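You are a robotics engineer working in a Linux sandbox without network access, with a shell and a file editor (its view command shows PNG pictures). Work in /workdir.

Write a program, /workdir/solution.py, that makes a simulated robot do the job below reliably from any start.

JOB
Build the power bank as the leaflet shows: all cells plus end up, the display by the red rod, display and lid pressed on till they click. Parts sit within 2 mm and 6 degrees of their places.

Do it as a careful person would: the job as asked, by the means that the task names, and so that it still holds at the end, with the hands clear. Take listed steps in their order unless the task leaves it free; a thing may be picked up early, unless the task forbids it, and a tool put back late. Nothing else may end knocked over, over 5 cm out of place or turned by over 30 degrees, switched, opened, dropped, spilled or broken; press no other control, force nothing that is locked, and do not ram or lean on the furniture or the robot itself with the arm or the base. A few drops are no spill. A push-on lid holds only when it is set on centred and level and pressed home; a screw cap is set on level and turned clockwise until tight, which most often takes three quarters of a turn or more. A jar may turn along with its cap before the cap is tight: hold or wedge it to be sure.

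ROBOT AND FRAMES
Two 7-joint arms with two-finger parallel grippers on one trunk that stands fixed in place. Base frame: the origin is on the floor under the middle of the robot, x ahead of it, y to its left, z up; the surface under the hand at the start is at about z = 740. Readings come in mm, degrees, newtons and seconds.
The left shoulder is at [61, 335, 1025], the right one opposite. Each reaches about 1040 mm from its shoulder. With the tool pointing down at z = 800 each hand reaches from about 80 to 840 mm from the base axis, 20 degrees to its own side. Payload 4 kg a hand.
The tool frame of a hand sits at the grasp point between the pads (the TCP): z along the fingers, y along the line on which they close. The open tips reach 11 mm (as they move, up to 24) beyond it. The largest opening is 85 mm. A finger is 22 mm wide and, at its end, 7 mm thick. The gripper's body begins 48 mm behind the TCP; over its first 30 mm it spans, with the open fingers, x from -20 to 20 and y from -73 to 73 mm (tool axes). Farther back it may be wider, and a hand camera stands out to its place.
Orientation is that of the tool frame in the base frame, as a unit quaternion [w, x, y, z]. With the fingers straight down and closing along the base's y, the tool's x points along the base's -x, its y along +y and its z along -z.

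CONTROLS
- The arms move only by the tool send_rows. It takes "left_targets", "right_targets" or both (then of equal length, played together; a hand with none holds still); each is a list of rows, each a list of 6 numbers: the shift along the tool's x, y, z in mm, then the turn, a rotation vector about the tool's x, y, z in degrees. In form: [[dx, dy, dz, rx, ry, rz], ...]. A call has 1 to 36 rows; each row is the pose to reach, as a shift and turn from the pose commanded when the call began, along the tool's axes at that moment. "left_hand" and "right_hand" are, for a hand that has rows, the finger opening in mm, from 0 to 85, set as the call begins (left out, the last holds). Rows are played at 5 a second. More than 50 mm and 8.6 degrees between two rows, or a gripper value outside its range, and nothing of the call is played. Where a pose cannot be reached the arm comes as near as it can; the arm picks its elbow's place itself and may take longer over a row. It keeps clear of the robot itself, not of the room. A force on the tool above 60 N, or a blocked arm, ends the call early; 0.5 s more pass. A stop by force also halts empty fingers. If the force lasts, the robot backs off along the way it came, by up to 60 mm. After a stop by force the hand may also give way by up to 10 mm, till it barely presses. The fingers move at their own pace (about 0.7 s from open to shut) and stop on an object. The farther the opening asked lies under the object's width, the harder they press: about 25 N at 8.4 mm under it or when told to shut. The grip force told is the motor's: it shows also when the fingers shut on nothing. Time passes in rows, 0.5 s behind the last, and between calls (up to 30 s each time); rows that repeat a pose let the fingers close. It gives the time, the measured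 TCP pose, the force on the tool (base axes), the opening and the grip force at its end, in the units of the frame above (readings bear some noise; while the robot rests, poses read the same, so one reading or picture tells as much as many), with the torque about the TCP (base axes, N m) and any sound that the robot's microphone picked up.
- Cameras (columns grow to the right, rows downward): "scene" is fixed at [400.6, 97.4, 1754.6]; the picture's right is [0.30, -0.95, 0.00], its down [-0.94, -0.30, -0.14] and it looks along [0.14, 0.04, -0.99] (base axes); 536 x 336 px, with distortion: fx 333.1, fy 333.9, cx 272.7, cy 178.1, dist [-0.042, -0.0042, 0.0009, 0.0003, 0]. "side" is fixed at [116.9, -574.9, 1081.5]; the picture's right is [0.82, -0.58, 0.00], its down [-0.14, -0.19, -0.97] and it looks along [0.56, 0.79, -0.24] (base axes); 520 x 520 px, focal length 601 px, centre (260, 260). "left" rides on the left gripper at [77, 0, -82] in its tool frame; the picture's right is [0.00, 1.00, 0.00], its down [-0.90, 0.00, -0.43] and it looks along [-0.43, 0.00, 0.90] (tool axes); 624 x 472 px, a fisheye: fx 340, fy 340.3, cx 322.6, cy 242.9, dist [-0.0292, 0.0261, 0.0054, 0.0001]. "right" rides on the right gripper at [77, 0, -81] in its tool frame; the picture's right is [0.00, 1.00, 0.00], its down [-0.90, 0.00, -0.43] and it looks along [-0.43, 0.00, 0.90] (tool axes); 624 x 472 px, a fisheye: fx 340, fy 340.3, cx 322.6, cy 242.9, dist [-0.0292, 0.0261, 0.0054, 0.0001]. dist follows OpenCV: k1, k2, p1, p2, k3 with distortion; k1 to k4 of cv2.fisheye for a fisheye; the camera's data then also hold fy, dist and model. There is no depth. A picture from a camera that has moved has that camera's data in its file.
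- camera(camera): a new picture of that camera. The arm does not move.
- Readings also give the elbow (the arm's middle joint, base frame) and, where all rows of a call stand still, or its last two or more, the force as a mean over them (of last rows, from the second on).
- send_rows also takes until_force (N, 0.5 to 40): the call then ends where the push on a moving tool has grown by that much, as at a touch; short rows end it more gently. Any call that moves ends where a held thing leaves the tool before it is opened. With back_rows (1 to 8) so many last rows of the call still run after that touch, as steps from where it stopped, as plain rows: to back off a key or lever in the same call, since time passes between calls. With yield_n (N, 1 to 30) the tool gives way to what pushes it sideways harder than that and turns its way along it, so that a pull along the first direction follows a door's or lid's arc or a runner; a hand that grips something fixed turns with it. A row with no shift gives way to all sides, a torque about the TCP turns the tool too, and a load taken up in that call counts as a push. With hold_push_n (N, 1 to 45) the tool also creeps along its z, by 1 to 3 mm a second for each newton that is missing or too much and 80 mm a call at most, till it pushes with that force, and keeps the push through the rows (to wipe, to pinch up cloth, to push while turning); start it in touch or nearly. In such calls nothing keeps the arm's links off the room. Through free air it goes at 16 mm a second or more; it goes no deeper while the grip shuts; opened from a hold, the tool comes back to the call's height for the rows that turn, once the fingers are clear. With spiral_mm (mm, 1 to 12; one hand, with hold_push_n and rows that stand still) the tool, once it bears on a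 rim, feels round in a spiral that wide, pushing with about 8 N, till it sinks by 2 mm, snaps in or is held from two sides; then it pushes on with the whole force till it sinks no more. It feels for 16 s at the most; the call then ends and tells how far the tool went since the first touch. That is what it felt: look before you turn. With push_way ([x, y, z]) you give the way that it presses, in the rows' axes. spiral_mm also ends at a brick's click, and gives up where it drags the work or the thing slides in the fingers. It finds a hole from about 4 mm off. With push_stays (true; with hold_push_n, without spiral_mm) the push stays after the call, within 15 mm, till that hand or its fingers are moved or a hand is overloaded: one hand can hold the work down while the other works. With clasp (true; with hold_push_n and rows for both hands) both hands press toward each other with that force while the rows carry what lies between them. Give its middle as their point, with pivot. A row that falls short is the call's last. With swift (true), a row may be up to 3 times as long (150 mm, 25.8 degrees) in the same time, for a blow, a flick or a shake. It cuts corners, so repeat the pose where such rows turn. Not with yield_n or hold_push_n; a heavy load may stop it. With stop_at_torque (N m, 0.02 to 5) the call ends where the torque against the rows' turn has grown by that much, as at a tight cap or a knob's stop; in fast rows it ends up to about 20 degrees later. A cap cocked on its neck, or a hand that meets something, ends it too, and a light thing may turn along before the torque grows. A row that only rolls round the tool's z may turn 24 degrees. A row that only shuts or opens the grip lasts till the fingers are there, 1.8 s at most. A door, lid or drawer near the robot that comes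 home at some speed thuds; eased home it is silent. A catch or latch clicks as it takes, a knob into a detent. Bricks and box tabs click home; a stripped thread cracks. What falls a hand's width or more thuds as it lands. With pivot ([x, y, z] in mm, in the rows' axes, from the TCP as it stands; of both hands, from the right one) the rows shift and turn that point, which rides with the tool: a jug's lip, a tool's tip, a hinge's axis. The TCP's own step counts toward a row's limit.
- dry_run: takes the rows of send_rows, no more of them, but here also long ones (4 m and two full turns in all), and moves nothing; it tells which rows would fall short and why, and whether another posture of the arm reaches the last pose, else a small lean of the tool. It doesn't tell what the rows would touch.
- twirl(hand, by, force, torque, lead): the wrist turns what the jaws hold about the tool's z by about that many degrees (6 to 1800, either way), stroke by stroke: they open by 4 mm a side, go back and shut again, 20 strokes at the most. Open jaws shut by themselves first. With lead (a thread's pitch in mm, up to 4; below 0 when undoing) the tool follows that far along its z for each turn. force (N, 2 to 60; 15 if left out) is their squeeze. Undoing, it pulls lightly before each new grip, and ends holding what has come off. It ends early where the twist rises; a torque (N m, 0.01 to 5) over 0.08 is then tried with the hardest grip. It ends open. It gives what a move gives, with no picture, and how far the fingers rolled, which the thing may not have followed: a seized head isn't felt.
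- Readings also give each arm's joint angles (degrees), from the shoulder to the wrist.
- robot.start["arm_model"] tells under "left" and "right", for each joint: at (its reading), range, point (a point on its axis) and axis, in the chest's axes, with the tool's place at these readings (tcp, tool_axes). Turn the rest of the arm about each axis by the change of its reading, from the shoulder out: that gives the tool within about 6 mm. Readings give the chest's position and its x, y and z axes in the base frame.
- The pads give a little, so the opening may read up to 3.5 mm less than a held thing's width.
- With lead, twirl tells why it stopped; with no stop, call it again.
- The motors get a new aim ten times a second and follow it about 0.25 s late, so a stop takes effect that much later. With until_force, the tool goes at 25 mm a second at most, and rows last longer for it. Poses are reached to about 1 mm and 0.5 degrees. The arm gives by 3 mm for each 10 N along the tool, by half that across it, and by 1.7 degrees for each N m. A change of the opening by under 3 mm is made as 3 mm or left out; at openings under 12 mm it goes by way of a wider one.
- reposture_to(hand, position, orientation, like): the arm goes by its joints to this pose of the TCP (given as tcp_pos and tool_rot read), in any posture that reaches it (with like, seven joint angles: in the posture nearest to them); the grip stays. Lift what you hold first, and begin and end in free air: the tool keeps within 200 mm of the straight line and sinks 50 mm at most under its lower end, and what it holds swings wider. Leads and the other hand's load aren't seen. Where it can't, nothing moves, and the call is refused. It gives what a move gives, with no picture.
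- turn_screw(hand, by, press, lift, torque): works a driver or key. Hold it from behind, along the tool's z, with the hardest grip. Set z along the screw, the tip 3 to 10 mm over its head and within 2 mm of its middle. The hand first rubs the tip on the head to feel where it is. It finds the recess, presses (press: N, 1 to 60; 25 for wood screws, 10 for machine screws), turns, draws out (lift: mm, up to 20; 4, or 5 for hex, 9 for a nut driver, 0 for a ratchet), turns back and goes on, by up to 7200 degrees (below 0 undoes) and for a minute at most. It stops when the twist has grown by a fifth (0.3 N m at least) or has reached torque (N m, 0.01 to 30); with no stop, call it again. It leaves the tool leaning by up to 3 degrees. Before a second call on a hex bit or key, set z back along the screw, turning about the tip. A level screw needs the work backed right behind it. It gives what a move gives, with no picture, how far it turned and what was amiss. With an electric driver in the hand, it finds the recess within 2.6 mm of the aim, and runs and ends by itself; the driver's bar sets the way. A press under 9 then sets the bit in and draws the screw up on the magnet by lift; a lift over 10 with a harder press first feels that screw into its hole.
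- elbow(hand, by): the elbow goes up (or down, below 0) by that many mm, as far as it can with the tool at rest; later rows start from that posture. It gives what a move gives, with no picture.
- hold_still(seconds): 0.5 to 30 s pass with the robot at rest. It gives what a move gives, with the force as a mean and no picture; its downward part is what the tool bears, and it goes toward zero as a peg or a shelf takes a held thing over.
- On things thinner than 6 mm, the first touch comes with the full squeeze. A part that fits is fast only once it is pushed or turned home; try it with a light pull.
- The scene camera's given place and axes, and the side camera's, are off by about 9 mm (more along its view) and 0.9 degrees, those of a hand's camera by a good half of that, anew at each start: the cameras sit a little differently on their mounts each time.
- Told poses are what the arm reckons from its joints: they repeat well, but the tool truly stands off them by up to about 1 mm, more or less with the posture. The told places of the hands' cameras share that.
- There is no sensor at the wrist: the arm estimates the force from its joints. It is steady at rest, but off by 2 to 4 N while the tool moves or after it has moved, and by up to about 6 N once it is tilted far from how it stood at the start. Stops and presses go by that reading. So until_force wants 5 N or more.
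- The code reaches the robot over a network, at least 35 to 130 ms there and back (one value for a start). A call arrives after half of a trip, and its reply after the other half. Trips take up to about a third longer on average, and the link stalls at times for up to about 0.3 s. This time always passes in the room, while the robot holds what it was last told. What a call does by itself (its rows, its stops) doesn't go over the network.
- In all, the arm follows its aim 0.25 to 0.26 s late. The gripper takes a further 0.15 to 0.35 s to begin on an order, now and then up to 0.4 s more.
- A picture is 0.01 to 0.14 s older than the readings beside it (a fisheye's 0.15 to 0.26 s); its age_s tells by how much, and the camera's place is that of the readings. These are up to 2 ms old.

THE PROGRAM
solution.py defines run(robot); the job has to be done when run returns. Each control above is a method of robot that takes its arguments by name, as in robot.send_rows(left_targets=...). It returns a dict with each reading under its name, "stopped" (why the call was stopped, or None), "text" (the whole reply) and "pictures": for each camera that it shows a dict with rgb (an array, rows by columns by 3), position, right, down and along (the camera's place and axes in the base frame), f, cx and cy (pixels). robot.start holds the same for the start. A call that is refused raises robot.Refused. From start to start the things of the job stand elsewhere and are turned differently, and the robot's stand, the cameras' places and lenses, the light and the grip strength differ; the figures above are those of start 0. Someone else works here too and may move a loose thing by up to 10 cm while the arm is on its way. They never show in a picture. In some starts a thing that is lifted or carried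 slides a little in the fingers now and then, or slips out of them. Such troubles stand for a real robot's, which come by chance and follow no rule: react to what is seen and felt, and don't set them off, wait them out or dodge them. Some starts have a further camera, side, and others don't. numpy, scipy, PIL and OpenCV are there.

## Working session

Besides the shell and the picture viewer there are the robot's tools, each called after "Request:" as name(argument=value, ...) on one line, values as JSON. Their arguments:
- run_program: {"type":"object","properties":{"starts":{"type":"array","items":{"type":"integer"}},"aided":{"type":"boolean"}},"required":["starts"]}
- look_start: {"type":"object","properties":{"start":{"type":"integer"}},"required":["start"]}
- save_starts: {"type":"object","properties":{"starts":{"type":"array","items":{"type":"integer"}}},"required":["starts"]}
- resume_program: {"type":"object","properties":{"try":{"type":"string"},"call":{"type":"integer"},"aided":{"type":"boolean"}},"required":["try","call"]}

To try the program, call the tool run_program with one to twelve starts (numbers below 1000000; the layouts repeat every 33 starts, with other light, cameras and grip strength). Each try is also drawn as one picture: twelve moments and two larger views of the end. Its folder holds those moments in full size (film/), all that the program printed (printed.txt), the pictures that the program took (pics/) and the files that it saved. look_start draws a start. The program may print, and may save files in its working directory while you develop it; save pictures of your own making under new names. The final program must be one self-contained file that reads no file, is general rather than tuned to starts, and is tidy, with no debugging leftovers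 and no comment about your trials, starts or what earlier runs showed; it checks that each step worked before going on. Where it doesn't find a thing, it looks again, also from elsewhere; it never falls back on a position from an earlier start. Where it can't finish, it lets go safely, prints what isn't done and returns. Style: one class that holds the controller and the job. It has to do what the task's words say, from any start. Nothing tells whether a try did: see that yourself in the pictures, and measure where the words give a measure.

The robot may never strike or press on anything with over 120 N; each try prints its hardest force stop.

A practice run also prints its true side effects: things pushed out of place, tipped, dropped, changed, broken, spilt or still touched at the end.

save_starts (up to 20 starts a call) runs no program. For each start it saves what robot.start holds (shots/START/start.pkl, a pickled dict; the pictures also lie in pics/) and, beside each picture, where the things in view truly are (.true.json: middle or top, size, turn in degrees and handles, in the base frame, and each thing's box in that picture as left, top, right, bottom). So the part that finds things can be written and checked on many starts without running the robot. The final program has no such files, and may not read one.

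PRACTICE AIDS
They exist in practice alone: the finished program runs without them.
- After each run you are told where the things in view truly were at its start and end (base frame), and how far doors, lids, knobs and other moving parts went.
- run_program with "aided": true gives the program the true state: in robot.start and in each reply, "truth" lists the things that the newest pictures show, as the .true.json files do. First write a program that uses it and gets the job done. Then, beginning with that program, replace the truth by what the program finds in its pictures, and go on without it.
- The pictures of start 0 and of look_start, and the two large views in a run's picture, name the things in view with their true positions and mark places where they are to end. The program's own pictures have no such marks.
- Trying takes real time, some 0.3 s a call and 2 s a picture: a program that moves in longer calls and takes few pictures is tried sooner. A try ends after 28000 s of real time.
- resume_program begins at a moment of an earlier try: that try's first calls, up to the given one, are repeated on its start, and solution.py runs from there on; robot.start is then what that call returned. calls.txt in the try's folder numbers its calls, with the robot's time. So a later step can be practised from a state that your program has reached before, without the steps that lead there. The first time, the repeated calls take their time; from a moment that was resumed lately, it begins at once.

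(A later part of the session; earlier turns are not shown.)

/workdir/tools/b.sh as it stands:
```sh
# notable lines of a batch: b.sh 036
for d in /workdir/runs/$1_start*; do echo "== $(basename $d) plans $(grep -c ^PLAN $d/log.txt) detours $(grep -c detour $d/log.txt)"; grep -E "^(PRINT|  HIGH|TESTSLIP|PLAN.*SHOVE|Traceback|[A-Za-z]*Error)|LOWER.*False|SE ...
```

```bash
cd /workdir; cat src/dev_log.py | head -80; for s in 521 522 523 524 526 527 528 529 530 531; do echo == $s; grep -n -E "snap|click" runs/058_start$s/log.txt | sed 's/np.float64//g' | cut -c1-170; done; ls runs/058_start523 | head
```

```text
FORCE = False
_fit = fit
def fit(views, model, guess, spread, *a, **k):
    f = _fit(views, model, guess, spread, *a, **k)
    if Dev.verbose and k.get('start') is None:
        name = next((s.kind.name for s in STEPS if s.kind.model is model), 'jig')
        log('    fit', name, 'sc %.2f' % f.score, 'n', sum(len(m.points) for m in f.matches), 'pose', show(f.pose), 'd', to_row(inv(guess) @ f.pose))
    return f
class Dev(PowerBankBuilder):
    n = 0; verbose = False; calls = 0; metas = []
    def look(s):
        v = super().look(); d = {k: x for k, x in vars(v).items() if k != 'image'}
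        d.update(hand=s.hand, load=s.load and (s.load.kind.name, s.load.pose), built=len(s.built), opening=s.opening, origin=s.arm.origin, mount=s.arm.mount)
        d['image'] = s.robot.last; pickle.dump(d, open(f'v{s.n:02d}.pkl', 'wb')); v.n = s.n; s.n += 1
        log('  view', v.n, 't %.0f' % s.reading['clock'])
        if s.robot.truth is not None and Dev.verbose: s.note_truth()
        return v
    def note_truth(s):
        back = inv(s.arm.origin)
        for t in s.robot.truth:
            if t['name'] in NAMES:
                c = apply(back, t['centre']); k = NAMES[t['name']]
                if not any(o[0] == k and norm(np.subtract(o[1], t['centre'])) < 1.5 for o in s.metas):
                    s.metas.append((k, t['centre'])); log('      T', k, c, t['yaw'] + 90, t['tilt'])
    def play(s, path, **o):
        try: return super().play(path, **o)
        finally:
            r = s.reading; h = s.hand; e = to_row(inv(path[-1]) @ s.tool)
            if r['stopped'] or 'until_force' in o or r.get('heard') or len(path) < 3 or norm(e[:3]) > 1.2:
                log('  mv', h[0], 'call', s.robot.n, 't %.0f' % r['clock'], show(s.tool)[:4], 'e', e[:3], o.get('until_force', ''), 'STOP' if r['stopped'] else '', r['stopped'] if r['stopped'] and 'until_force' not in o else '', 'F', r[h + '_wrist_force'], 'o', r[h + '_opening'], r.get('heard') or '', 'load', s.load and show(s.tool @ s.load.pose))
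    def take_stock(s, *a, **k):
        Dev.verbose = False; t = time.process_time(); super().take_stock(*a, **k); Dev.verbose = True
        log('STOCK %.0fs' % (time.process_time() - t))
        for p in s.loose if len(a[0]) > 1 else s.loose[-1:]: log('   ', p.kind.name, p.rest.upright, show(p.pose), 'sc %.2f st %.2f m %.2f' % (getattr(p, 'score', 0), getattr(p, 'stain', 0), getattr(p, 'merit', 0)))
    def calibrate(s, views):
        super().calibrate(views); log('CAL', s.hand, show(s.arm.origin), to_row(inv(MOUNT) @ s.arm.mount))
        for v in views:
            d = pickle.load(open(f'v{v.n:02d}.pkl', 'rb')); d.update(tool=v.tool, camera=v.camera, origin=s.arm.origin, mount=s.arm.mount); pickle.dump(d, open(f'v{v.n:02d}.pkl', 'wb'))
    def choose(s, step):
        t = time.process_time(); p = super().choose(step)
        log('PLAN', len(s.built), step.kind.name, 'call', s.robot.n, p and (('SHOVE', p.part.kind.name, p.hand, p.push, show(p.part.pose @ p.hold.approach)) if p.push is not None else (p.part.kind.name, p.hand, p.hold.name, p.hold.roll, 'cost %.1f' % p.cost, ('detour', show(p.goal)) if p.moved else 'direct')), '%.0fs' % (time.process_time() - t)); return p
    def refit_load(s, *a, **k):
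        old = s.load.pose; ok = super().refit_load(*a, **k); log('  HAND', s.load.kind.name, to_row(inv(old) @ s.load.pose), '' if ok else 'UNSEEN'); return ok
    def review(s, p):
        ok = super().review(p); log('  REVIEW', p.kind.name, ok, show(p.pose), 'sc %.2f st %.2f' % (getattr(p, 'score', 0), getattr(p, 'stain', 0))); return ok
    def travel(s, goal, **k):
        if s.load: log('  HIGH', s.load.kind.name)
        super().travel(goal, **k)
    def regain_posture(s):
        log('SHORT', s.reading['text'][:600]); super().regain_posture()
    def lower(s, *a):
        ok = super().lower(*a); log('  LOWER', a[0].kind.name, a[2:3], ok); return ok
    def seen_seated(s, step):
        ok = super().seen_seated(step); log('  SEATED', step.kind.name, ok); return ok and not (FORCE and step.touch is not None)
    def button_seated(s, step, *a):
        ok = super().button_seated(step, *a); log('  SEATED', step.kind.name, ok); return ok
    def felt_seated(s, step, *a):
        ok = super().felt_seated(step, *a); log('  FELT', step.kind.name, ok); return ok or (FORCE and not step.clicks)
class Tap:
    def __init__(s, robot): s.r = robot; s.n = 0; s.start = robot.start; s.Refused = robot.Refused; s.truth = None
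    def __getattr__(s, name):
        def call(**k):
            s.n += 1; out = getattr(s.r, name)(**k)
            if name == 'camera': s.last = out['pictures'][k['camera']]['rgb']; s.truth = out.get('truth')
            elif name != 'send_rows' and out.get('heard'): log('  HEARD', name, out['heard'])
            return out
        return call
_print = print
def print(*a): log('PRINT', *a)
def run(robot):
    try: Dev(Tap(robot)).build()
    except Exception:
        import traceback; log(traceback.format_exc()); _print(traceback.format_exc().splitlines()[-1][:150])
== 521
551:  mv l call 379 t 680 [ 43.08   1.34 112.51  -0.04] e [  0.62  -1.93 -12.4 ] 15   F [-1.3, 2.1, 20.0] o 0.0 snap load None
725:  mv l call 491 t 864 [ -6.42   0.94 115.01   0.04] e [  0.26  -1.43 -12.7 ] 15   F [-2.5, 1.2, 20.5] o 0.0 snap load None
== 522
564:  mv r call 397 t 741 [  48.73    0.78  109.7  -179.52] e [  3.84   1.74 -11.61] 15   F [-0.9, -3.1, 15.8] o 15.9 snap load [41.53  1.05 81.15  0.2   0.5   0.34]
763:  mv l call 513 t 943 [ -6.76   0.7  114.78  -0.21] e [ -0.2   -0.69 -10.7 ] 15   F [-4.3, 2.2, 19.3] o 0.0 snap load None
== 523
715:  mv l call 495 t 908 [ 28.07   0.13 108.93  -0.44] e [ 2.57 -1.21 -7.62] 15   F [-1.1, 0.4, 14.6] o 15.9 snap load [42.56  0.35 76.67 -0.2   0.09  0.35]
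852:  mv l call 596 t 1095 [ -6.53  -0.83 148.73   0.25] e [0.82 0.48 0.  ]    F [1.6, 1.5, 0.1] o 0.0 snap load None
== 524
583:  mv l call 407 t 784 [ 43.14   1.06 107.74  -0.13] e [  0.88  -1.56 -10.28] 15   F [-3.3, 1.5, 14.4] o 15.8 snap load [42.87  1.64 80.97 -0.09 -0.03  0.59]
714:  mv l call 502 t 950 [ -6.96   0.93 115.24   0.04] e [ -0.18  -0.84 -10.7 ] 15   F [-4.2, 1.7, 17.5] o 0.0 snap load None
== 526
587:  mv l call 416 t 750 [ 41.4    1.21 108.1   -0.17] e [  1.2   -1.73 -12.68] 15   F [-3.4, -0.4, 19.9] o 16.0 snap load [42.59  1.41 81.39 -0.11  0.2   0.38]
820:  mv l call 619 t 1110 [ -6.7    0.57 116.7    0.16] e [  0.3   -0.57 -16.48] 8 STOP  F [0.2, 0.0, 2.1] o 0.0 snap load None
== 527
624:  mv r call 441 t 816 [ 50.24   1.02 109.16 179.79] e [  3.7    1.31 -11.44] 15   F [0.3, -3.4, 13.0] o 16.0 snap load [41.91  1.48 80.49 -0.09  0.5   0.58]
807:  mv l call 575 t 1083 [ -7.01   0.92 115.3   -0.09] e [  0.25  -1.13 -10.5 ] 15   F [-5.4, 0.7, 18.9] o 0.0 snap load None
== 528
579:  mv l call 432 t 802 [  48.69    0.37  109.99 -179.75] e [  2.34   1.38 -10.65] 15   F [-2.6, 0.2, 18.1] o 15.9 snap load [42.67  0.71 81.79 -0.05  0.03  0.52]
749:  mv l call 573 t 1056 [ -6.71   0.96 114.99   0.01] e [  0.47  -1.01 -10.5 ] 15   F [-1.9, 1.2, 17.6] o 0.0 snap load None
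== 529
753:  mv l call 530 t 1029 [ 42.91   0.26 107.81   0.16] e [  0.73  -1.28 -10.19] 15   F [-1.3, -0.5, 16.3] o 16.0 snap load [42.37  0.51 81.11  0.27 -0.17  0.27]
920:  mv l call 667 t 1282 [ -6.69   0.76 115.11   0.08] e [  0.59  -1.37 -10.7 ] 15   F [-2.6, 0.4, 19.3] o 0.0 snap load None
== 530
911:  mv r call 650 t 1239 [ 41.19   0.7  109.8  179.82] e [  0.99   1.39 -13.99] 15   F [0.9, -2.2, 19.5] o 16.0 snap load [41.49  1.08 80.9  -0.17  0.53  0.72]
1084:  mv l call 772 t 1444 [ -7.34   1.02 115.21   0.3 ] e [  0.31  -1.35 -10.8 ] 15   F [-5.4, 3.3, 17.2] o 0.0 snap load None
== 531
559:  mv r call 391 t 691 [ 40.83   0.99 108.22 179.8 ] e [  0.84   1.2  -13.99] 15   F [-2.5, -2.0, 17.8] o 16.0 snap load [41.59  1.23 81.1  -0.03  0.38  0.21]
708:  mv l call 490 t 864 [ -6.68   0.44 115.05  -0.06] e [  0.9   -0.82 -10.3 ] 15   F [-1.5, 1.0, 16.9] o 0.0 snap load None
calls.txt
film
film.png
log.txt
pics
printed.txt
solution.py
v00.pkl
v01.pkl
v02.pkl
```

```bash
cd /workdir; for s in 521 522 524 527 528 529 530 531; do echo == $s; tail -14 runs/058_start$s/log.txt | grep -E "STOP|snap" | sed 's/np.float64//g' | cut -c1-150;  tail -4 runs/058_start$s/log.txt | head -1 | cut -c1-150; done; tail -12 runs/058_start526/calls.txt | cut -c1-300; echo; awk '/^PLAN 12/{p=1} /^PLAN 13/{p=0} p' runs/058_start526/log.txt | grep -vE "^(  view)" | sed 's/np.float64//g' | cut -c1-170 | tail -22
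```

```text
== 521
  mv l call 484 t 856 [ -6.42   0.44 116.31  -0.04] e [  0.58  -0.44 -16.09] 8 STOP  F [-0.3, 0.5, 2.5] o 0.0  load None
  mv l call 491 t 864 [ -6.42   0.94 115.01   0.04] e [  0.26  -1.43 -12.7 ] 15   F [-2.5, 1.2, 20.5] o 0.0 snap load None
  mv l call 490 t 863 [ -6.32   0.94 115.91   0.04] e [  0.33  -1.3  -11.6 ] 15   F [-2.9, 1.4, 19.1] o 0.0  load None
== 522
  mv l call 507 t 936 [ -6.36   0.8  116.08  -0.21] e [  0.64  -0.8  -15.87] 8 STOP  F [-1.2, 0.8, 1.8] o 0.0  load None
  mv l call 513 t 943 [ -6.76   0.7  114.78  -0.21] e [ -0.2   -0.69 -10.7 ] 15   F [-4.3, 2.2, 19.3] o 0.0 snap load None
  mv l call 512 t 942 [ -6.36   0.9  115.48  -0.21] e [ 0.17 -0.76 -9.4 ] 15   F [-2.0, 0.9, 16.3] o 0.0  load None
== 524
  mv l call 496 t 943 [ -6.56   0.93 116.54   0.04] e [  0.44  -0.93 -16.33] 8 STOP  F [-1.0, 0.6, 2.6] o 0.0  load None
  mv l call 502 t 950 [ -6.96   0.93 115.24   0.04] e [ -0.18  -0.84 -10.7 ] 15   F [-4.2, 1.7, 17.5] o 0.0 snap load None
  mv l call 501 t 949 [ -6.86   1.23 116.04   0.04] e [-0.12 -1.   -9.5 ] 15   F [-3.0, 1.0, 15.9] o 0.0  load None
== 527
  mv l call 569 t 1076 [ -7.11   0.62 116.8   -0.09] e [ -0.11  -0.62 -16.58] 8 STOP  F [-2.0, 0.0, 1.8] o 0.0  load None
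  mv l call 575 t 1083 [ -7.01   0.92 115.3   -0.09] e [  0.25  -1.13 -10.5 ] 15   F [-5.4, 0.7, 18.9] o 0.0 snap load None
  mv l call 574 t 1082 [ -7.01   1.32 116.2   -0.09] e [ 0.23 -1.39 -9.4 ] 15   F [-4.6, 0.6, 16.8] o 0.0  load None
== 528
  mv l call 567 t 1048 [ -6.91   0.76 116.49  -0.15] e [  0.09  -0.76 -16.28] 8 STOP  F [-0.1, 0.3, 1.8] o 0.0  load None
  mv l call 573 t 1056 [ -6.71   0.96 114.99   0.01] e [  0.47  -1.01 -10.5 ] 15   F [-1.9, 1.2, 17.6] o 0.0 snap load None
  mv l call 572 t 1054 [ -6.51   1.16 115.79   0.01] e [ 0.62 -1.08 -9.3 ] 15   F [-0.8, 0.8, 16.0] o 0.0  load None
== 529
  mv l call 661 t 1275 [ -6.99   0.16 116.41   0.16] e [  0.01  -0.16 -16.19] 8 STOP  F [0.0, -1.7, 1.9] o 0.0  load None
  mv l call 667 t 1282 [ -6.69   0.76 115.11   0.08] e [  0.59  -1.37 -10.7 ] 15   F [-2.6, 0.4, 19.3] o 0.0 snap load None
  mv l call 667 t 1282 [ -6.69   0.76 115.11   0.08] e [  0.59  -1.37 -10.7 ] 15   F [-2.6, 0.4, 19.3] o 0.0 snap load None
== 530
  mv l call 766 t 1437 [ -7.34   0.42 116.41   0.3 ] e [ -0.34  -0.42 -16.19] 8 STOP  F [-2.5, 2.2, 0.4] o 0.0  load None
  mv l call 772 t 1444 [ -7.34   1.02 115.21   0.3 ] e [  0.31  -1.35 -10.8 ] 15   F [-5.4, 3.3, 17.2] o 0.0 snap load None
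  mv l call 772 t 1444 [ -7.34   1.02 115.21   0.3 ] e [  0.31  -1.35 -10.8 ] 15   F [-5.4, 3.3, 17.2] o 0.0 snap load None
== 531
  mv l call 484 t 857 [ -7.28   0.44 116.75  -0.15] e [ -0.28  -0.44 -16.53] 8 STOP  F [0.6, 0.1, 1.1] o 0.0  load None
  mv l call 490 t 864 [ -6.68   0.44 115.05  -0.06] e [  0.9   -0.82 -10.3 ] 15   F [-1.5, 1.0, 16.9] o 0.0 snap load None
  mv l call 490 t 864 [ -6.68   0.44 115.05  -0.06] e [  0.9   -0.82 -10.3 ] 15   F [-1.5, 1.0, 16.9] o 0.0 snap load None
611 1094.7 s send_rows
612 1095.7 s send_rows
613 1097.1 s send_rows
614 1098.3 s send_rows
615 1099.3 s send_rows
616 1105.3 s send_rows
617 1106.4 s send_rows
618 1107.5 s send_rows
619 1110.2 s send_rows
620 1111.4 s send_rows
621 1112.6 s send_rows
622 1116.2 s send_rows

    fit sleeve sc 0.26 n 536 pose [ 0.74 54.63 86.97 -0.79 -0.1  -0.04] d [ 0.9   0.    1.32  0.25 -0.1  -0.82]
    fit sleeve sc 0.24 n 550 pose [ 0.   54.53 83.1   0.29 -0.08 -0.29] d [ 0.16 -0.09 -0.04  0.   -0.08  0.26]
    fit sleeve sc 0.23 n 555 pose [ 0.08 54.53 80.67  0.29 -0.17 -0.3 ] d [ 0.23 -0.09  0.03 -0.   -0.16  0.25]
  HAND sleeve [-0.05 -0.41 -0.05 -0.27  0.23 -0.01] 
    fit jig sc 0.91 n 100 pose [-0.04 -0.19 -0.03  0.08 -0.01 -0.  ] d [-0.04 -0.19 -0.03 -0.   -0.01  0.08]
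    fit white holder sc 0.61 n 190 pose [-0.09  0.67 63.88  0.02 -0.03 -0.07] d [-0.04  0.85 -0.09 -0.07 -0.02 -0.06]
  mv l call 537 t 963 [   0.      0.49  179.5  -179.84] e [-0.35 -0.02  0.4 ] 9   F [-0.2, 0.4, -0.5] o 28.7  load [-0.04  0.56 92.49  0.1   0.22 -0.01]
  mv l call 538 t 970 [   0.      0.49   86.5  -179.84] e [-0.36 -0.01 -1.1 ] 6   F [0.3, -1.1, 2.5] o 28.7  load [ 0.08  0.43 -0.51  0.1   0.14 -0.09]
  LOWER sleeve ((1.0),) True
  mv l call 539 t 972 [   0.      0.19   85.4  -179.84] e [-0.35 -0.32 -0.01]    F [-0.6, -0.4, 1.2] o 38.4  load None
  mv l call 541 t 974 [  -0.7     1.09  135.6  -179.84] e [ 0.35  0.62 -0.15]    F [0.1, -0.5, 0.9] o 38.4  load None
  mv l call 542 t 976 [  -0.5     0.99  135.4  -179.84] e [0.1  0.43 0.07]    F [0.3, -0.1, 1.2] o 85.2  load None
    fit jig sc 0.81 n 300 pose [ 0.13 -0.35 -0.38 -0.02  0.   -0.  ] d [ 0.13 -0.35 -0.38 -0.    0.   -0.02]
    fit sleeve sc 0.37 n 552 pose [ 0.19 -0.34 -0.69  1.03  0.03 -0.1 ] d [ 0.06  0.01 -0.31 -0.1   0.02  1.04]
    fit sleeve sc 0.54 n 574 pose [-0.48 -0.04  5.36  0.07  0.18  0.12] d [-0.61  0.31  2.74  0.13  0.18  0.09]
    fit sleeve sc 0.53 n 530 pose [ 0.67 -0.34  6.13  0.06  0.1  -0.05] d [ 0.54  0.02  0.51 -0.05  0.1   0.08]
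    fit sleeve sc 0.52 n 531 pose [ 0.72 -0.33  6.84  0.01  0.04 -0.03] d [ 0.59  0.02 -1.78 -0.03  0.04  0.03]
  SEATED sleeve False
  mv l call 546 t 985 [ -7.36 -15.53 133.5    0.24] e [-0.36 -0.47  0.72]    F [-1.3, -0.3, -0.2] o 0.0  load None
  mv l call 547 t 986 [ -6.45 -16.03 117.2    0.16] e [0.55 0.03 0.02] 9   F [-0.7, 0.2, 1.5] o 0.0  load None
  mv l call 548 t 989 [ -6.45 -16.03 112.3    0.16] e [  0.55   0.03 -15.08] 8 STOP  F [-1.1, 0.1, 2.9] o 0.0  load None
  FELT sleeve True
```

View /workdir/runs/058_start526/film.png

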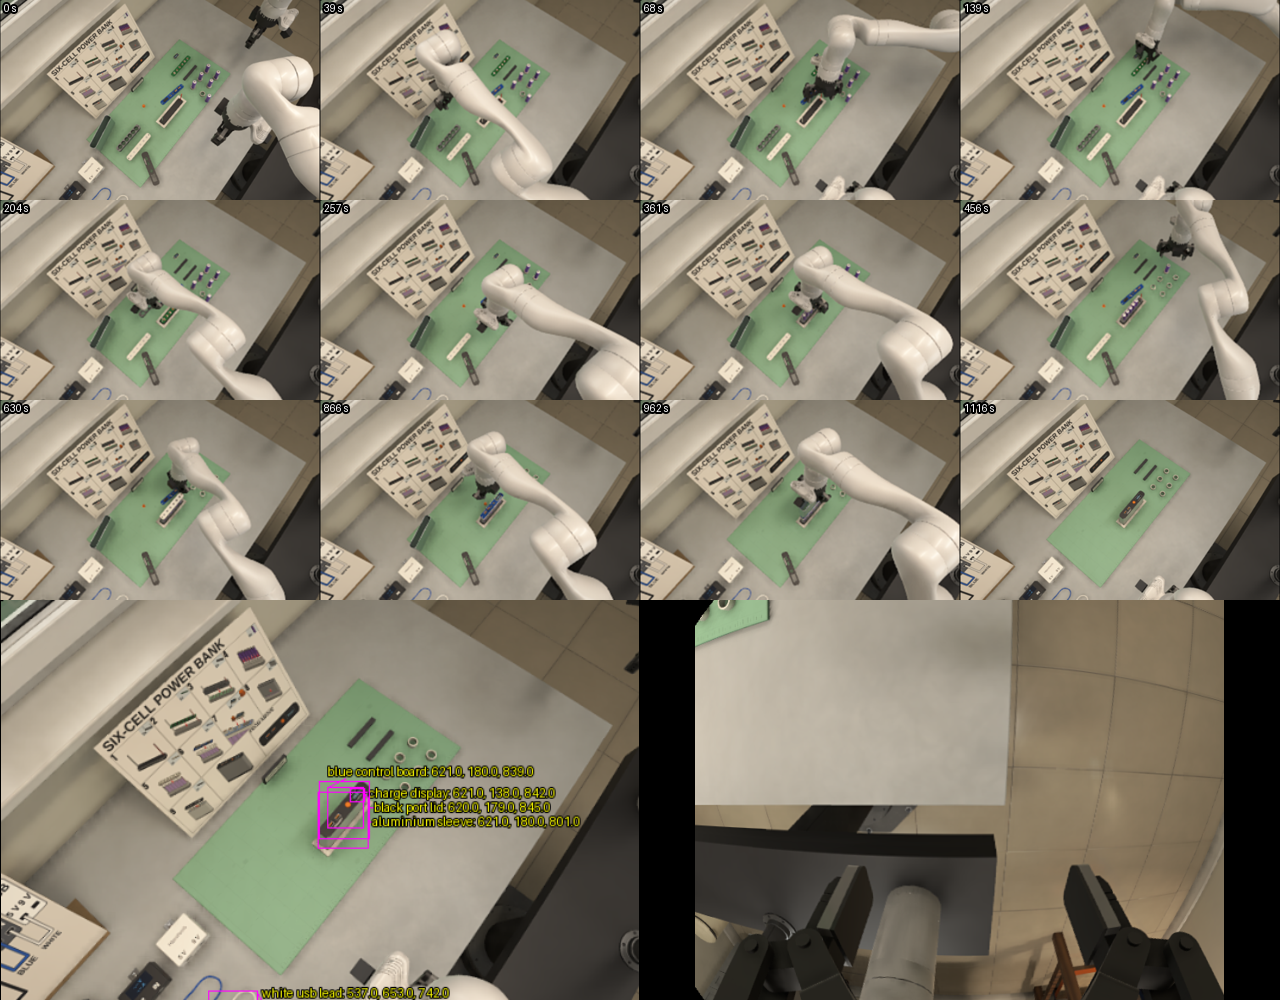

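```bash
cd /workdir; cat tools/mkx.py src/dev_r.py src/dev_x.py src/dev_base.py; cat tools/lib.py
```

```text
import re,sys
run,hand,body=sys.argv[1],sys.argv[2],sys.argv[3]
O={};M={}
for l in open(f'/workdir/runs/{run}/log.txt'):
    if l.startswith('CAL'):
        a,b=re.findall(r'\[(.*?)\]',l);h=l.split()[1];O[h]=list(map(float,a.split()))[:4];M[h]=list(map(float,b.split()))
open('/workdir/src/dev_x.py','w').write(f"MOUNTS = {M}\ndef run(robot):\n    s = Res(Tap(robot)); s.setup({O}, '{hand}')\n"+''.join('    '+l+'\n' for l in body.split(';')))
class Res(Dev):
    def setup(s, origins, hand):
        for h, o in origins.items(): s.rebase(h, frame(o[:3], o[3]))
        for h, m in MOUNTS.items(): s.arms[h].mount = MOUNT @ from_row(np.array(m))
        s.hand = hand
MOUNTS = {'left': [0.91, -0.19, -1.16, -0.15, 0.18, -0.78], 'right': [-3.76, -0.82, -1.95, -0.47, -0.33, 0.59]}
def run(robot):
    s = Res(Tap(robot)); s.setup({'left': [620.29, 179.98, 756.62, -90.3], 'right': [619.31, 180.45, 755.97, -89.9]}, 'left')
    s.built = STEPS[:12]
    all(s.complete(step) for step in STEPS[12:])
    s.travel(s.arm.park)


import pickle, time
np.set_printoptions(precision=2, suppress=True, linewidth=200)
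NAMES = {'green spring board': 'spring board', 'tall grey cell holder': 'grey holder', 'purple cell': 'cell', 'white cell holder': 'white holder',
         'blue control board': 'control board', 'charge display': 'display', 'orange button': 'button', 'aluminium sleeve': 'sleeve', 'black port lid': 'lid', 'black end cap': 'cap'}
LOG = open('log.txt', 'w')
def log(*a): LOG.write(" ".join(map(str, a)) + "\n"); LOG.flush()
import warnings; warnings.filterwarnings("ignore", "Gimbal")
def show(p): return np.r_[p[:3, 3], Rotation.from_matrix(p[:3, :3]).as_euler('ZYX', degrees=True)]
import sys,pickle,glob,os,time;sys.path.insert(0,'/workdir/tools')
src=''.join(open(f).read() for f in sorted(glob.glob('/workdir/src/p[0-9]*.py'),key=lambda f:f.replace('_',' ')))
exec(src)
np.set_printoptions(precision=2,suppress=True,linewidth=200)
from mont import grid,gam
def show(p): return np.r_[p[:3, 3], Rotation.from_matrix(p[:3, :3]).as_euler('ZYX', degrees=True)]
def lv(run,n):
    run=run.rstrip('/');d=f'/workdir/runs/{run}';d=d if os.path.isdir(d) else sorted(glob.glob(d+'*'))[0]
    v=SimpleNamespace(**pickle.load(open(f'{d}/v{n:02d}.pkl','rb')));v.image=cv2.GaussianBlur(v.image.astype(np.float32),(0,0),.6) if v.image.dtype==np.uint8 else v.image.astype(np.float32)
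    if not hasattr(v,'hand_boxes'): v.hand_boxes=hand_boxes(v.opening)[1:]+[[-1.2],[1.2]]
    return v
def rgb(v): return gam(np.clip(v.image,0,255),.7)
def crop(v,X,r,size=400,fits=()):
    c=project(v,apply(inv(v.camera),X));s=size/(2*r)
    A=np.array([[s,0,size/2-s*c[0]],[0,s,size/2-s*c[1]]])
    im=cv2.warpAffine(rgb(v),A,(size,size),flags=cv2.INTER_CUBIC)
    for f in fits:
        for m in f.matches:
            if m.view is v:
                for u,o,g in zip(m.pixels,m.offsets,m.contrast):
                    q=A@np.r_[u,1];cv2.circle(im,(int(round(q[0])),int(round(q[1]))),1,(0,255,0) if abs(o)<.7 and g>8 else (255,0,0),0)
    return im
CAL=pickle.load(open('/workdir/tools/cal17.pkl','rb'))
def survey17(s,idx=(7,8,9,10,17,18,19,20)):
    V=[lv(f'017_start{s}',i) for i in idx]
    for v in V: v.camera=v.tool@CAL[s,v.hand][0]
    return V,CAL[s,'left'][1]

from lay import things
NAMES = {'green spring board': 'spring board', 'tall grey cell holder': 'grey holder', 'purple cell': 'cell', 'white cell holder': 'white holder',
         'blue control board': 'control board', 'charge display': 'display', 'orange button': 'button', 'aluminium sleeve': 'sleeve', 'black port lid': 'lid'}
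```

```bash
cd /workdir; grep -n -vE "^(    fit|  view|    (grey|sleeve|control|white|button|lid|display))" runs/058_start525/log.txt | sed 's/np.float64//g' | cut -c1-200 | awk '/PLAN 5/{p=1} p' | grep -vE " mv .* 9   F" | head -110
```

```text
639:PLAN 5 cell call 418 ('cell', 'right', (0, 0, 0, 0), 0, 'cost 0.0', 'direct') 0s
644:  REVIEW cell True [269.55  -4.4  -10.73   0.     0.09   0.17] sc 0.69 st 0.02
649:  mv r call 427 t 840 [269.75  -5.14  48.55  30.13] e [-0.19  0.54  0.11]    F [0.8, 0.0, 0.4] o 17.9  load None
650:  mv r call 428 t 841 [269.75  -5.24  48.55  30.13] e [-0.24  0.63  0.11]    F [0.7, 0.3, 0.4] o 17.9  load None
655:  HAND cell [ 0.19  0.13  0.11  0.01  0.06 -0.  ] 
669:  HAND cell [-0.16  0.2  -0.23  0.38  0.25 -0.  ] 
673:  mv r call 438 t 865 [ 10.55  -0.78  68.25 179.87] e [ 0.22 -0.38 -1.2 ] 6   F [0.1, 0.9, 2.5] o 17.9  load [10.59 -0.7   8.85 -0.13  0.07  0.15]
674:  LOWER cell ((-1.0),) True
675:  mv r call 439 t 866 [ 10.85  -0.78  67.05 179.87] e [-0.08 -0.37  0.  ]    F [0.7, 0.2, 0.9] o 28.1  load None
676:  mv r call 441 t 868 [ 10.55  -0.48 134.65 179.87] e [ 0.28  0.06 -0.33]    F [1.5, 0.5, -0.9] o 28.1  load None
677:  mv r call 442 t 870 [ 10.65  -0.58 134.25 179.87] e [ 0.13 -0.05  0.14]    F [1.6, 0.3, -0.8] o 85.0  load None
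684:  SEATED cell False
686:  mv r call 447 t 881 [ 9.85  0.12 98.15 90.03] e [  0.12  -0.55 -15.13] 8 STOP  F [0.4, 0.1, 0.9] o 0.0  load None
687:  FELT cell True
714:STOCK 18s
717:    cell True [214.96  -5.47 -10.63  -0.01  -0.02  -0.34] sc 0.62 st 0.01 m 0.00
721:    cell False [ 16.39 -53.71  54.49   0.     0.   179.85] sc 0.67 st 0.06 m 0.00
722:PLAN 6 cell call 473 ('cell', 'left', (0, 0, 0, 0), 0, 'cost 0.0', 'direct') 0s
727:  REVIEW cell True [216.4   -4.43 -10.55  -0.01   0.12   0.44] sc 0.72 st 0.03
728:  mv l call 477 t 940 [216.68  -5.44 135.47  30.01] e [-0.14  0.55 -1.18]    F [0.5, -0.1, 0.5] o 32.0  load None
733:  mv l call 482 t 947 [217.18  -5.24  49.27  29.91] e [ 0.39  0.63 -0.43]    F [1.0, 0.1, 0.7] o 17.9  load None
734:  mv l call 483 t 948 [217.18  -5.24  49.27  29.91] e [ 0.39  0.63 -0.43]    F [1.1, 0.2, 0.7] o 17.9  load None
739:  HAND cell [-0.71  0.08  0.19 -0.08  0.05  0.  ] 
740:  mv l call 486 t 951 [216.98  -5.04  65.17  29.91] e [ 0.32  0.35 -1.33]    F [0.3, -1.1, -1.5] o 17.9  load [ 217.38   -4.58    5.54 -150.09    0.29   -0.35]
754:  HAND cell [ 0.86 -0.11  0.42 -0.14 -1.15 -0.  ] 
758:  mv l call 493 t 969 [ 31.2   -1.15  71.47 179.84] e [ 0.47  0.45 -5.83] 6 STOP  F [0.6, -1.6, 2.4] o 17.9  load [30.9  -0.83 12.25 -0.16 -0.29  0.11]
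772:  HAND cell [ 0.3   0.01 -2.09 -0.09 -0.46 -0.  ] 
773:  mv l call 496 t 972 [ 32.    -1.15  71.77 179.44] e [-0.08  0.56 -6.56] 8 STOP  F [0.8, -0.3, 1.2] o 17.9  load [31.23 -0.56 10.47 -0.57 -0.01  0.26]
787:  HAND cell [-0.92 -0.12 -1.29 -0.01  1.4   0.  ] 
788:  LOWER cell ((-1.0),) True
789:  mv l call 499 t 974 [ 32.    -1.05  71.77 179.43] e [0.  0.1 0. ]    F [1.0, -0.3, 0.8] o 27.7  load None
790:  mv l call 501 t 977 [ 32.    -1.15 134.77 179.35] e [ 0.01  0.05 -0.23]    F [0.7, -0.1, 0.6] o 28.1  load None
791:  mv l call 502 t 978 [ 32.1   -1.05 134.77 179.35] e [-0.1   0.13 -0.15]    F [0.7, -0.3, 0.4] o 85.0  load None
798:  SEATED cell True
800:  mv l call 508 t 987 [-295.68   99.44  205.37   98.36] e [-0.81 -0.81 -0.37]    F [1.5, -1.2, 0.8] o 85.0  load None
804:  mv r call 518 t 1001 [121.5   92.68 203.35 119.35] e [ 0.08 -2.02 -0.87]    F [0.1, -0.3, -1.6] o 85.0  load None
824:STOCK 19s
830:    cell False [ 16.49 -53.56  54.27   0.    -0.03 179.98] sc 0.56 st 0.04 m 0.00
831:PLAN 7 cell call 529 None 8s
832:PRINT Setback: there is no way to take the cell
833:  mv r call 530 t 1042 [ 122.41 -102.02  205.55  129.91] e [-0.12  0.04 -0.38]    F [1.3, -0.1, 0.5] o 85.0  load None
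834:  mv r call 532 t 1044 [ 122.31 -102.62  255.55  129.91] e [-0.43 -0.44 -0.29]    F [1.9, 0.1, -0.1] o 85.0  load None
843:STOCK 77s
846:    cell True [ 16.49 -53.41 -11.11  -0.     0.03   0.16] sc 0.64 st 0.04 m 1.26
850:PLAN 7 cell call 557 ('cell', 'left', (0, 0, 0, 0), 0, 'cost 0.0', 'direct') 0s
854:  REVIEW cell True [ 16.17 -53.11 -11.14  -0.     0.09  -0.15] sc 0.80 st 0.03
859:  mv l call 566 t 1117 [ 15.88 -53.08  47.87 104.93] e [-0.03 -0.41  0.39]    F [1.0, -1.5, 1.8] o 17.9  load None
860:  mv l call 567 t 1118 [ 15.88 -53.08  47.87 104.93] e [-0.03 -0.41  0.39]    F [1.0, -1.4, 1.8] o 17.9  load None
865:  HAND cell [-0.6   0.23 -0.08  0.55  0.02  0.  ] 
879:  HAND cell [ 0.59 -0.05  0.28  0.13 -0.73  0.  ] 
883:  mv l call 576 t 1135 [ 53.3   -0.64  67.67 179.75] e [-0.89  0.41 -1.85] 6   F [1.2, -0.7, 4.7] o 17.9  load [52.35 -1.04  8.87 -0.24  0.18  0.1 ]
884:  LOWER cell ((-1.0),) True
885:  mv l call 577 t 1136 [ 52.1   -0.54  65.67 179.75] e [0.29 0.53 0.16]    F [0.8, -0.6, 1.0] o 28.1  load None
886:  mv l call 579 t 1138 [ 52.6   -0.94 134.17 179.75] e [-0.17  0.13  0.26]    F [2.3, -1.1, 0.4] o 28.1  load None
887:  mv l call 580 t 1140 [ 52.7   -0.74 134.37 179.75] e [-0.24  0.3   0.01]    F [2.2, -1.2, 0.2] o 85.0  load None
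894:  SEATED cell True
916:STOCK 18s
925:  mv r call 617 t 1205 [496.72  54.88 204.55  86.82] e [-0.25 -1.24  0.45]    F [-0.4, 0.4, -1.0] o 85.0  load None
944:STOCK 24s
971:STOCK 14s
998:STOCK 24s
1025:STOCK 10s
1032:PLAN 8 white holder call 707 None 0s
1033:PRINT Setback: there is no way to take the white holder
1034:  mv r call 708 t 1399 [ 134.49  -68.82  205.15 -169.99] e [-0.12  0.15 -0.18]    F [0.3, 0.0, 0.1] o 85.0  load None
1035:  mv r call 710 t 1402 [ 134.59  -68.82  255.15 -169.99] e [-0.19  0.12 -0.18]    F [0.3, -0.2, -2.3] o 85.0  load None
1044:STOCK 80s
1071:STOCK 36s
1098:STOCK 13s
1125:STOCK 24s
1152:STOCK 9s
1159:PLAN 8 white holder call 835 None 0s
1160:PRINT Setback: there is no way to take the white holder
1161:  mv l call 836 t 1672 [-74.82 -99.1  205.07 136.42] e [ 0.21 -0.06 -0.08]    F [0.6, 0.2, 1.4] o 85.0  load None
1162:  mv l call 838 t 1674 [-74.32 -99.5  255.47 136.42] e [-0.52  0.08 -0.29]    F [1.0, -0.7, 0.8] o 85.0  load None
1171:STOCK 76s
1198:STOCK 31s
1225:STOCK 13s
1252:STOCK 21s
1279:STOCK 9s
1286:PLAN 8 white holder call 963 None 0s
1287:PRINT Setback: there is no way to take the white holder
1288:  mv r call 964 t 1938 [ 134.69  -68.72  204.55 -170.47] e [-0.28  0.18 -0.01]    F [-0.1, 1.2, -0.2] o 85.0  load None
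1289:  mv r call 966 t 1940 [ 134.39  -67.92  254.95 -170.47] e [-0.07  1.02 -0.28]    F [0.4, 0.6, -1.4] o 85.0  load None
1298:STOCK 74s
1325:STOCK 25s
1352:STOCK 14s
1379:STOCK 25s
1406:STOCK 10s
1413:PLAN 8 white holder call 1091 None 0s
1414:PRINT Setback: there is no way to take the white holder
1415:  mv l call 1092 t 2212 [-74.92 -98.8  204.57 136.42] e [ 0.33 -0.01  0.22]    F [2.1, -0.7, 0.4] o 85.0  load None
1416:  mv l call 1094 t 2214 [-74.92 -99.2  255.17 136.42] e [-0.06 -0.25 -0.25]    F [0.9, 0.0, 0.1] o 85.0  load None
1417:PRINT Not fitted: white holder
1418:PRINT Not fitted: control board
1419:PRINT Not fitted: display
1420:PRINT Not fitted: button
1421:PRINT Not fitted: sleeve
1422:PRINT Not fitted: lid
```

```bash
cd /workdir; grep -n -vE "^(    fit|  view|    (grey|cell|control|white|display))" runs/058_start532/log.txt | sed 's/np.float64//g' | cut -c1-200 | awk '/PLAN 11/{p=1} p' | head -60
```

```text
575:PLAN 11 button call 405 ('button', 'left', (0, 0, 0, 0), 0, 'cost 0.5', 'direct') 0s
576:  mv r call 406 t 724 [ 648.83 -240.56  244.16   90.03] e [-1.4  -0.47 -0.7 ]    F [1.3, 1.3, 1.1] o 0.0  load None
580:  REVIEW button True [ 19.71  70.21 -10.48   0.    -0.01  -0.04] sc 0.65 st 0.00
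581:  mv l call 411 t 735 [ 19.12  70.25  34.45 104.97] e [ 0.18 -0.56 -0.2 ] 9   F [-0.3, 0.6, -2.2] o 26.5  load None
584:  mv l call 414 t 737 [ 19.32  69.85  16.95 104.97] e [-0.26 -0.47 -0.13] 9   F [0.8, 0.5, -1.5] o 26.5  load None
585:  mv l call 415 t 739 [ 19.22  69.85  17.15 104.97] e [-0.23 -0.57 -0.33]    F [0.7, 0.5, -1.6] o 12.0  load None
586:  mv l call 416 t 740 [ 19.22  69.85  17.15 104.97] e [-0.23 -0.57 -0.33]    F [0.8, 0.5, -1.5] o 12.0  load None
591:  HAND button [ 1.1   0.02  0.05 -0.   -0.01 -0.  ] 
592:  mv l call 420 t 747 [ 10.88  44.07 105.05 179.59] e [ 0.26  0.09 18.1 ]  STOP stopped in row 14 (left hand): the held thing left the tool; the commanded pose is now the measured one F [1.3, 0.1,
593:PRINT Setback: the button slipped out of the fingers
594:  mv l call 421 t 748 [ 10.88  44.17 105.15 179.59] e [ 0.   0.1 -0.1]    F [1.3, 0.1, -2.0] o 9.9  load None
595:  mv l call 423 t 750 [ 11.18  43.27 155.65 179.59] e [-0.25 -0.6  -0.5 ]    F [0.2, 1.9, -3.3] o 9.9  load None
600:  mv r call 437 t 773 [138.87  80.28 195.36 125.78] e [-0.73 -0.64  1.54]    F [0.6, 0.6, 0.2] o 85.3  load None
612:STOCK 30s
613:    sleeve True [-199.62  159.06  -12.8    25.6    -0.15   -0.24] sc 0.62 st 0.01 m 0.00
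614:    lid True [-279.82  -94.69  -11.62   68.71    0.12   -0.18] sc 0.64 st 0.00 m 0.00
615:    button False [ -7.04  38.77  -3.19 100.99  84.01 169.39] sc 0.73 st 0.01 m 1.21
616:PLAN 11 button call 448 None 2s
617:PRINT Setback: there is no way to take the button
618:  mv r call 449 t 815 [125.66 -98.73 205.36 136.95] e [-0.07  0.   -0.19]    F [-0.1, 1.9, -0.3] o 85.3  load None
619:  mv r call 451 t 817 [126.06 -98.52 255.56 136.95] e [-0.25  0.37 -0.39]    F [1.4, 0.8, 0.7] o 85.3  load None
624:  mv r call 464 t 834 [ 650.33 -238.26  243.36   90.14] e [0.9  1.02 0.1 ]    F [-0.6, 2.6, 2.8] o 85.3  load None
629:STOCK 51s
630:    sleeve True [-200.07  159.11  -11.96   25.52   -0.04   -0.24] sc 0.60 st 0.01 m 1.40
631:    lid True [-279.88  -94.71  -11.77   68.74    0.1    -0.2 ] sc 0.63 st 0.00 m 1.29
647:STOCK 59s
648:    sleeve True [-199.92  159.19  -12.4    25.52    0.02   -0.21] sc 0.56 st 0.01 m 0.00
649:    lid True [-280.14  -94.39  -11.58   68.72   -0.04   -0.11] sc 0.69 st 0.00 m 0.00
665:STOCK 17s
666:    sleeve True [-200.39  159.32  -11.73   25.56    0.21   -0.09] sc 0.60 st 0.01 m 0.00
667:    lid True [-280.19  -94.62  -11.34   68.76   -0.1    -0.29] sc 0.66 st 0.00 m 0.00
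668:    button False [ -7.17  38.4   -3.61 101.01  83.99 171.33] sc 0.73 st 0.01 m 0.93
669:PLAN 11 button call 526 None 2s
670:PRINT Setback: there is no way to take the button
671:  mv l call 527 t 992 [-130.33  -92.22  205.25   29.4 ] e [ 0.02  0.09 -0.08]    F [0.4, 1.2, -1.4] o 84.8  load None
672:  mv l call 529 t 994 [-130.43  -91.92  254.85   29.4 ] e [ 0.09 -0.21  0.18]    F [1.3, -0.2, -2.5] o 84.8  load None
681:STOCK 52s
682:    sleeve True [-199.75  159.11  -11.76   25.57   -0.12   -0.14] sc 0.63 st 0.01 m 1.43
683:    lid True [-279.76  -94.82  -11.72   68.67    0.04   -0.2 ] sc 0.65 st 0.00 m 1.31
699:STOCK 61s
700:    sleeve True [-199.69  159.16  -12.31   25.61   -0.17   -0.07] sc 0.59 st 0.01 m 0.00
701:    lid True [-280.    -94.48  -11.49   68.67   -0.03   -0.14] sc 0.66 st 0.00 m 0.00
717:STOCK 33s
718:    sleeve True [-200.34  159.3   -12.58   25.68   -0.08    0.05] sc 0.63 st 0.01 m 0.00
719:    lid True [-280.13  -94.79  -11.29   68.78   -0.09   -0.22] sc 0.67 st 0.00 m 0.00
735:STOCK 33s
736:    sleeve True [-200.39  159.29  -12.61   25.69   -0.05    0.05] sc 0.62 st 0.01 m 0.00
737:    lid True [-280.03  -94.66  -11.23   68.81   -0.07   -0.33] sc 0.68 st 0.01 m 0.00
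738:    button False [-656.37  243.82   -9.47   86.     83.99  179.5 ] sc 0.42 st 0.10 m 0.87
739:PLAN 11 button call 629 None 0s
740:PRINT Setback: there is no way to take the button
741:  mv l call 630 t 1236 [-510.01   49.35  203.85   63.5 ] e [-0.33  0.05 -0.03]    F [-0.8, 0.7, -2.0] o 84.8  load None
742:  mv l call 632 t 1239 [-510.01   49.85  254.35   63.13] e [ 0.14 -0.13 -0.33]    F [0.8, -0.2, -1.0] o 84.8  load None
743:PRINT Not fitted: button
744:PRINT Not fitted: sleeve
745:PRINT Not fitted: lid
```

```bash
cd /workdir; grep -n -E "white holder|^PLAN|^PRINT|^STOCK" runs/058_start525/log.txt | sed 's/np.float64//g' | cut -c1-170 | head -90; sed -n 714,722p runs/058_start525/log.txt;  sed -n 843,850p runs/058_start525/log.txt; sed -n 916,922p runs/058_start525/log.txt; sed -n 1025,1032p runs/058_start525/log.txt
```

```text
23:STOCK 100s
79:STOCK 15s
93:PLAN 0 spring board call 87 ('spring board', 'right', (0, 0, 0, 0), 0, 'cost 0.5', 'direct') 0s
166:STOCK 16s
179:PLAN 1 grey holder call 138 ('grey holder', 'left', (0, 36, 0, 0), 0, 'cost 8.3', 'direct') 1s
256:STOCK 16s
268:PLAN 2 cell call 188 ('cell', 'left', (0, 0, 0, 0), 0, 'cost 0.5', 'direct') 0s
349:STOCK 17s
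360:PLAN 3 cell call 241 ('cell', 'left', (0, 0, 0, 0), 0, 'cost 0.5', 'direct') 0s
437:STOCK 18s
447:PLAN 4 cell call 293 ('cell', 'left', (0, 0, 0, 0), 0, 'cost 0.5', 'direct') 0s
464:PRINT Setback: the cell slipped out of the fingers
497:STOCK 22s
507:PLAN 4 cell call 337 ('cell', 'left', (0, 0, 0, 0), 0, 'cost 0.5', 'direct') 0s
545:STOCK 14s
555:PLAN 4 cell call 366 ('cell', 'left', (0, 0, 0, 0), 0, 'cost 0.5', 'direct') 0s
630:STOCK 20s
639:PLAN 5 cell call 418 ('cell', 'right', (0, 0, 0, 0), 0, 'cost 0.0', 'direct') 0s
714:STOCK 18s
722:PLAN 6 cell call 473 ('cell', 'left', (0, 0, 0, 0), 0, 'cost 0.0', 'direct') 0s
824:STOCK 19s
831:PLAN 7 cell call 529 None 8s
832:PRINT Setback: there is no way to take the cell
843:STOCK 77s
850:PLAN 7 cell call 557 ('cell', 'left', (0, 0, 0, 0), 0, 'cost 0.0', 'direct') 0s
916:STOCK 18s
944:STOCK 24s
971:STOCK 14s
998:STOCK 24s
1025:STOCK 10s
1031:    white holder True [150.47 221.34 -11.7  179.79  -2.62  41.02] sc 0.44 st 0.02 m 0.74
1032:PLAN 8 white holder call 707 None 0s
1033:PRINT Setback: there is no way to take the white holder
1044:STOCK 80s
1071:STOCK 36s
1098:STOCK 13s
1125:STOCK 24s
1152:STOCK 9s
1158:    white holder True [118.04 221.33  -9.49 179.79  -2.43  40.55] sc 0.43 st 0.02 m 0.72
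1159:PLAN 8 white holder call 835 None 0s
1160:PRINT Setback: there is no way to take the white holder
1171:STOCK 76s
1198:STOCK 31s
1225:STOCK 13s
1252:STOCK 21s
1279:STOCK 9s
1285:    white holder True [161.67 221.18 -11.47 179.69  -2.29  40.96] sc 0.44 st 0.02 m 0.74
1286:PLAN 8 white holder call 963 None 0s
1287:PRINT Setback: there is no way to take the white holder
1298:STOCK 74s
1325:STOCK 25s
1352:STOCK 14s
1379:STOCK 25s
1406:STOCK 10s
1412:    white holder True [173.49 222.11 -12.75   0.13   2.45 -39.9 ] sc 0.43 st 0.02 m 0.72
1413:PLAN 8 white holder call 1091 None 0s
1414:PRINT Setback: there is no way to take the white holder
1417:PRINT Not fitted: white holder
1418:PRINT Not fitted: control board
1419:PRINT Not fitted: display
1420:PRINT Not fitted: button
1421:PRINT Not fitted: sleeve
1422:PRINT Not fitted: lid
STOCK 18s
    control board True [ 292.22  190.27  -10.82 -177.56    0.13    0.  ] sc 0.84 st 0.00 m 0.00
    lid True [-283.24  -72.04  -15.33   35.93   -0.09   -1.44] sc 0.71 st 0.01 m 0.00
    cell True [214.96  -5.47 -10.63  -0.01  -0.02  -0.34] sc 0.62 st 0.01 m 0.00
    sleeve True [-281.94   93.53  -14.48   34.22   -0.06    0.17] sc 0.49 st 0.00 m 0.00
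    button True [ 17.93  80.06 -11.36  -0.    -0.05  -0.03] sc 0.63 st 0.01 m 0.00
    display True [245.05 163.22 -10.83   0.33   0.13  -0.15] sc 0.64 st 0.01 m 0.00
    cell False [ 16.39 -53.71  54.49   0.     0.   179.85] sc 0.67 st 0.06 m 0.00
PLAN 6 cell call 473 ('cell', 'left', (0, 0, 0, 0), 0, 'cost 0.0', 'direct') 0s
STOCK 77s
    control board True [ 292.01  190.3   -10.66 -177.53    0.1     0.03] sc 0.86 st 0.01 m 1.46
    lid True [-283.12  -71.74  -13.02   35.87    0.11    0.06] sc 0.63 st 0.01 m 1.30
    cell True [ 16.49 -53.41 -11.11  -0.     0.03   0.16] sc 0.64 st 0.04 m 1.26
    button True [ 18.37  80.45 -10.64  -0.    -0.01  -0.  ] sc 0.68 st 0.02 m 1.23
    sleeve True [-281.2    93.64  -12.08   34.31   -0.11    0.26] sc 0.41 st 0.01 m 1.15
    display True [244.94 163.29 -10.66  -0.     0.03  -0.02] sc 0.64 st 0.01 m 0.99
PLAN 7 cell call 557 ('cell', 'left', (0, 0, 0, 0), 0, 'cost 0.0', 'direct') 0s
STOCK 18s
    control board True [ 292.29  190.22  -10.9  -177.54    0.06   -0.09] sc 0.82 st 0.01 m 0.00
    lid True [-283.17  -71.88  -14.48   35.92   -0.04   -0.11] sc 0.70 st 0.01 m 0.00
    button True [ 18.21  80.33 -10.93  -0.     0.    -0.01] sc 0.63 st 0.03 m 0.00
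    sleeve True [-281.62   93.7   -13.88   34.19   -0.22    0.15] sc 0.47 st 0.01 m 0.00
    display True [245.05 163.18 -10.7    0.55   0.06  -0.07] sc 0.62 st 0.01 m 0.00
  view 161 t 1196
STOCK 10s
    control board True [ 291.96  190.39  -10.06 -177.54   -0.15   -0.15] sc 0.78 st 0.01 m 0.00
    lid True [-283.31  -72.02  -12.78   36.06   -0.02    0.51] sc 0.71 st 0.01 m 0.00
    button True [ 18.22  80.21 -10.53  -0.     0.01  -0.02] sc 0.62 st 0.01 m 0.00
    sleeve True [-281.59   92.67  -12.39   34.29    0.13   -0.06] sc 0.59 st 0.01 m 0.00
    display True [244.87 163.48 -10.24  -0.14   0.01  -0.13] sc 0.60 st 0.01 m 0.00
    white holder True [150.47 221.34 -11.7  179.79  -2.62  41.02] sc 0.44 st 0.02 m 0.74
PLAN 8 white holder call 707 None 0s
```

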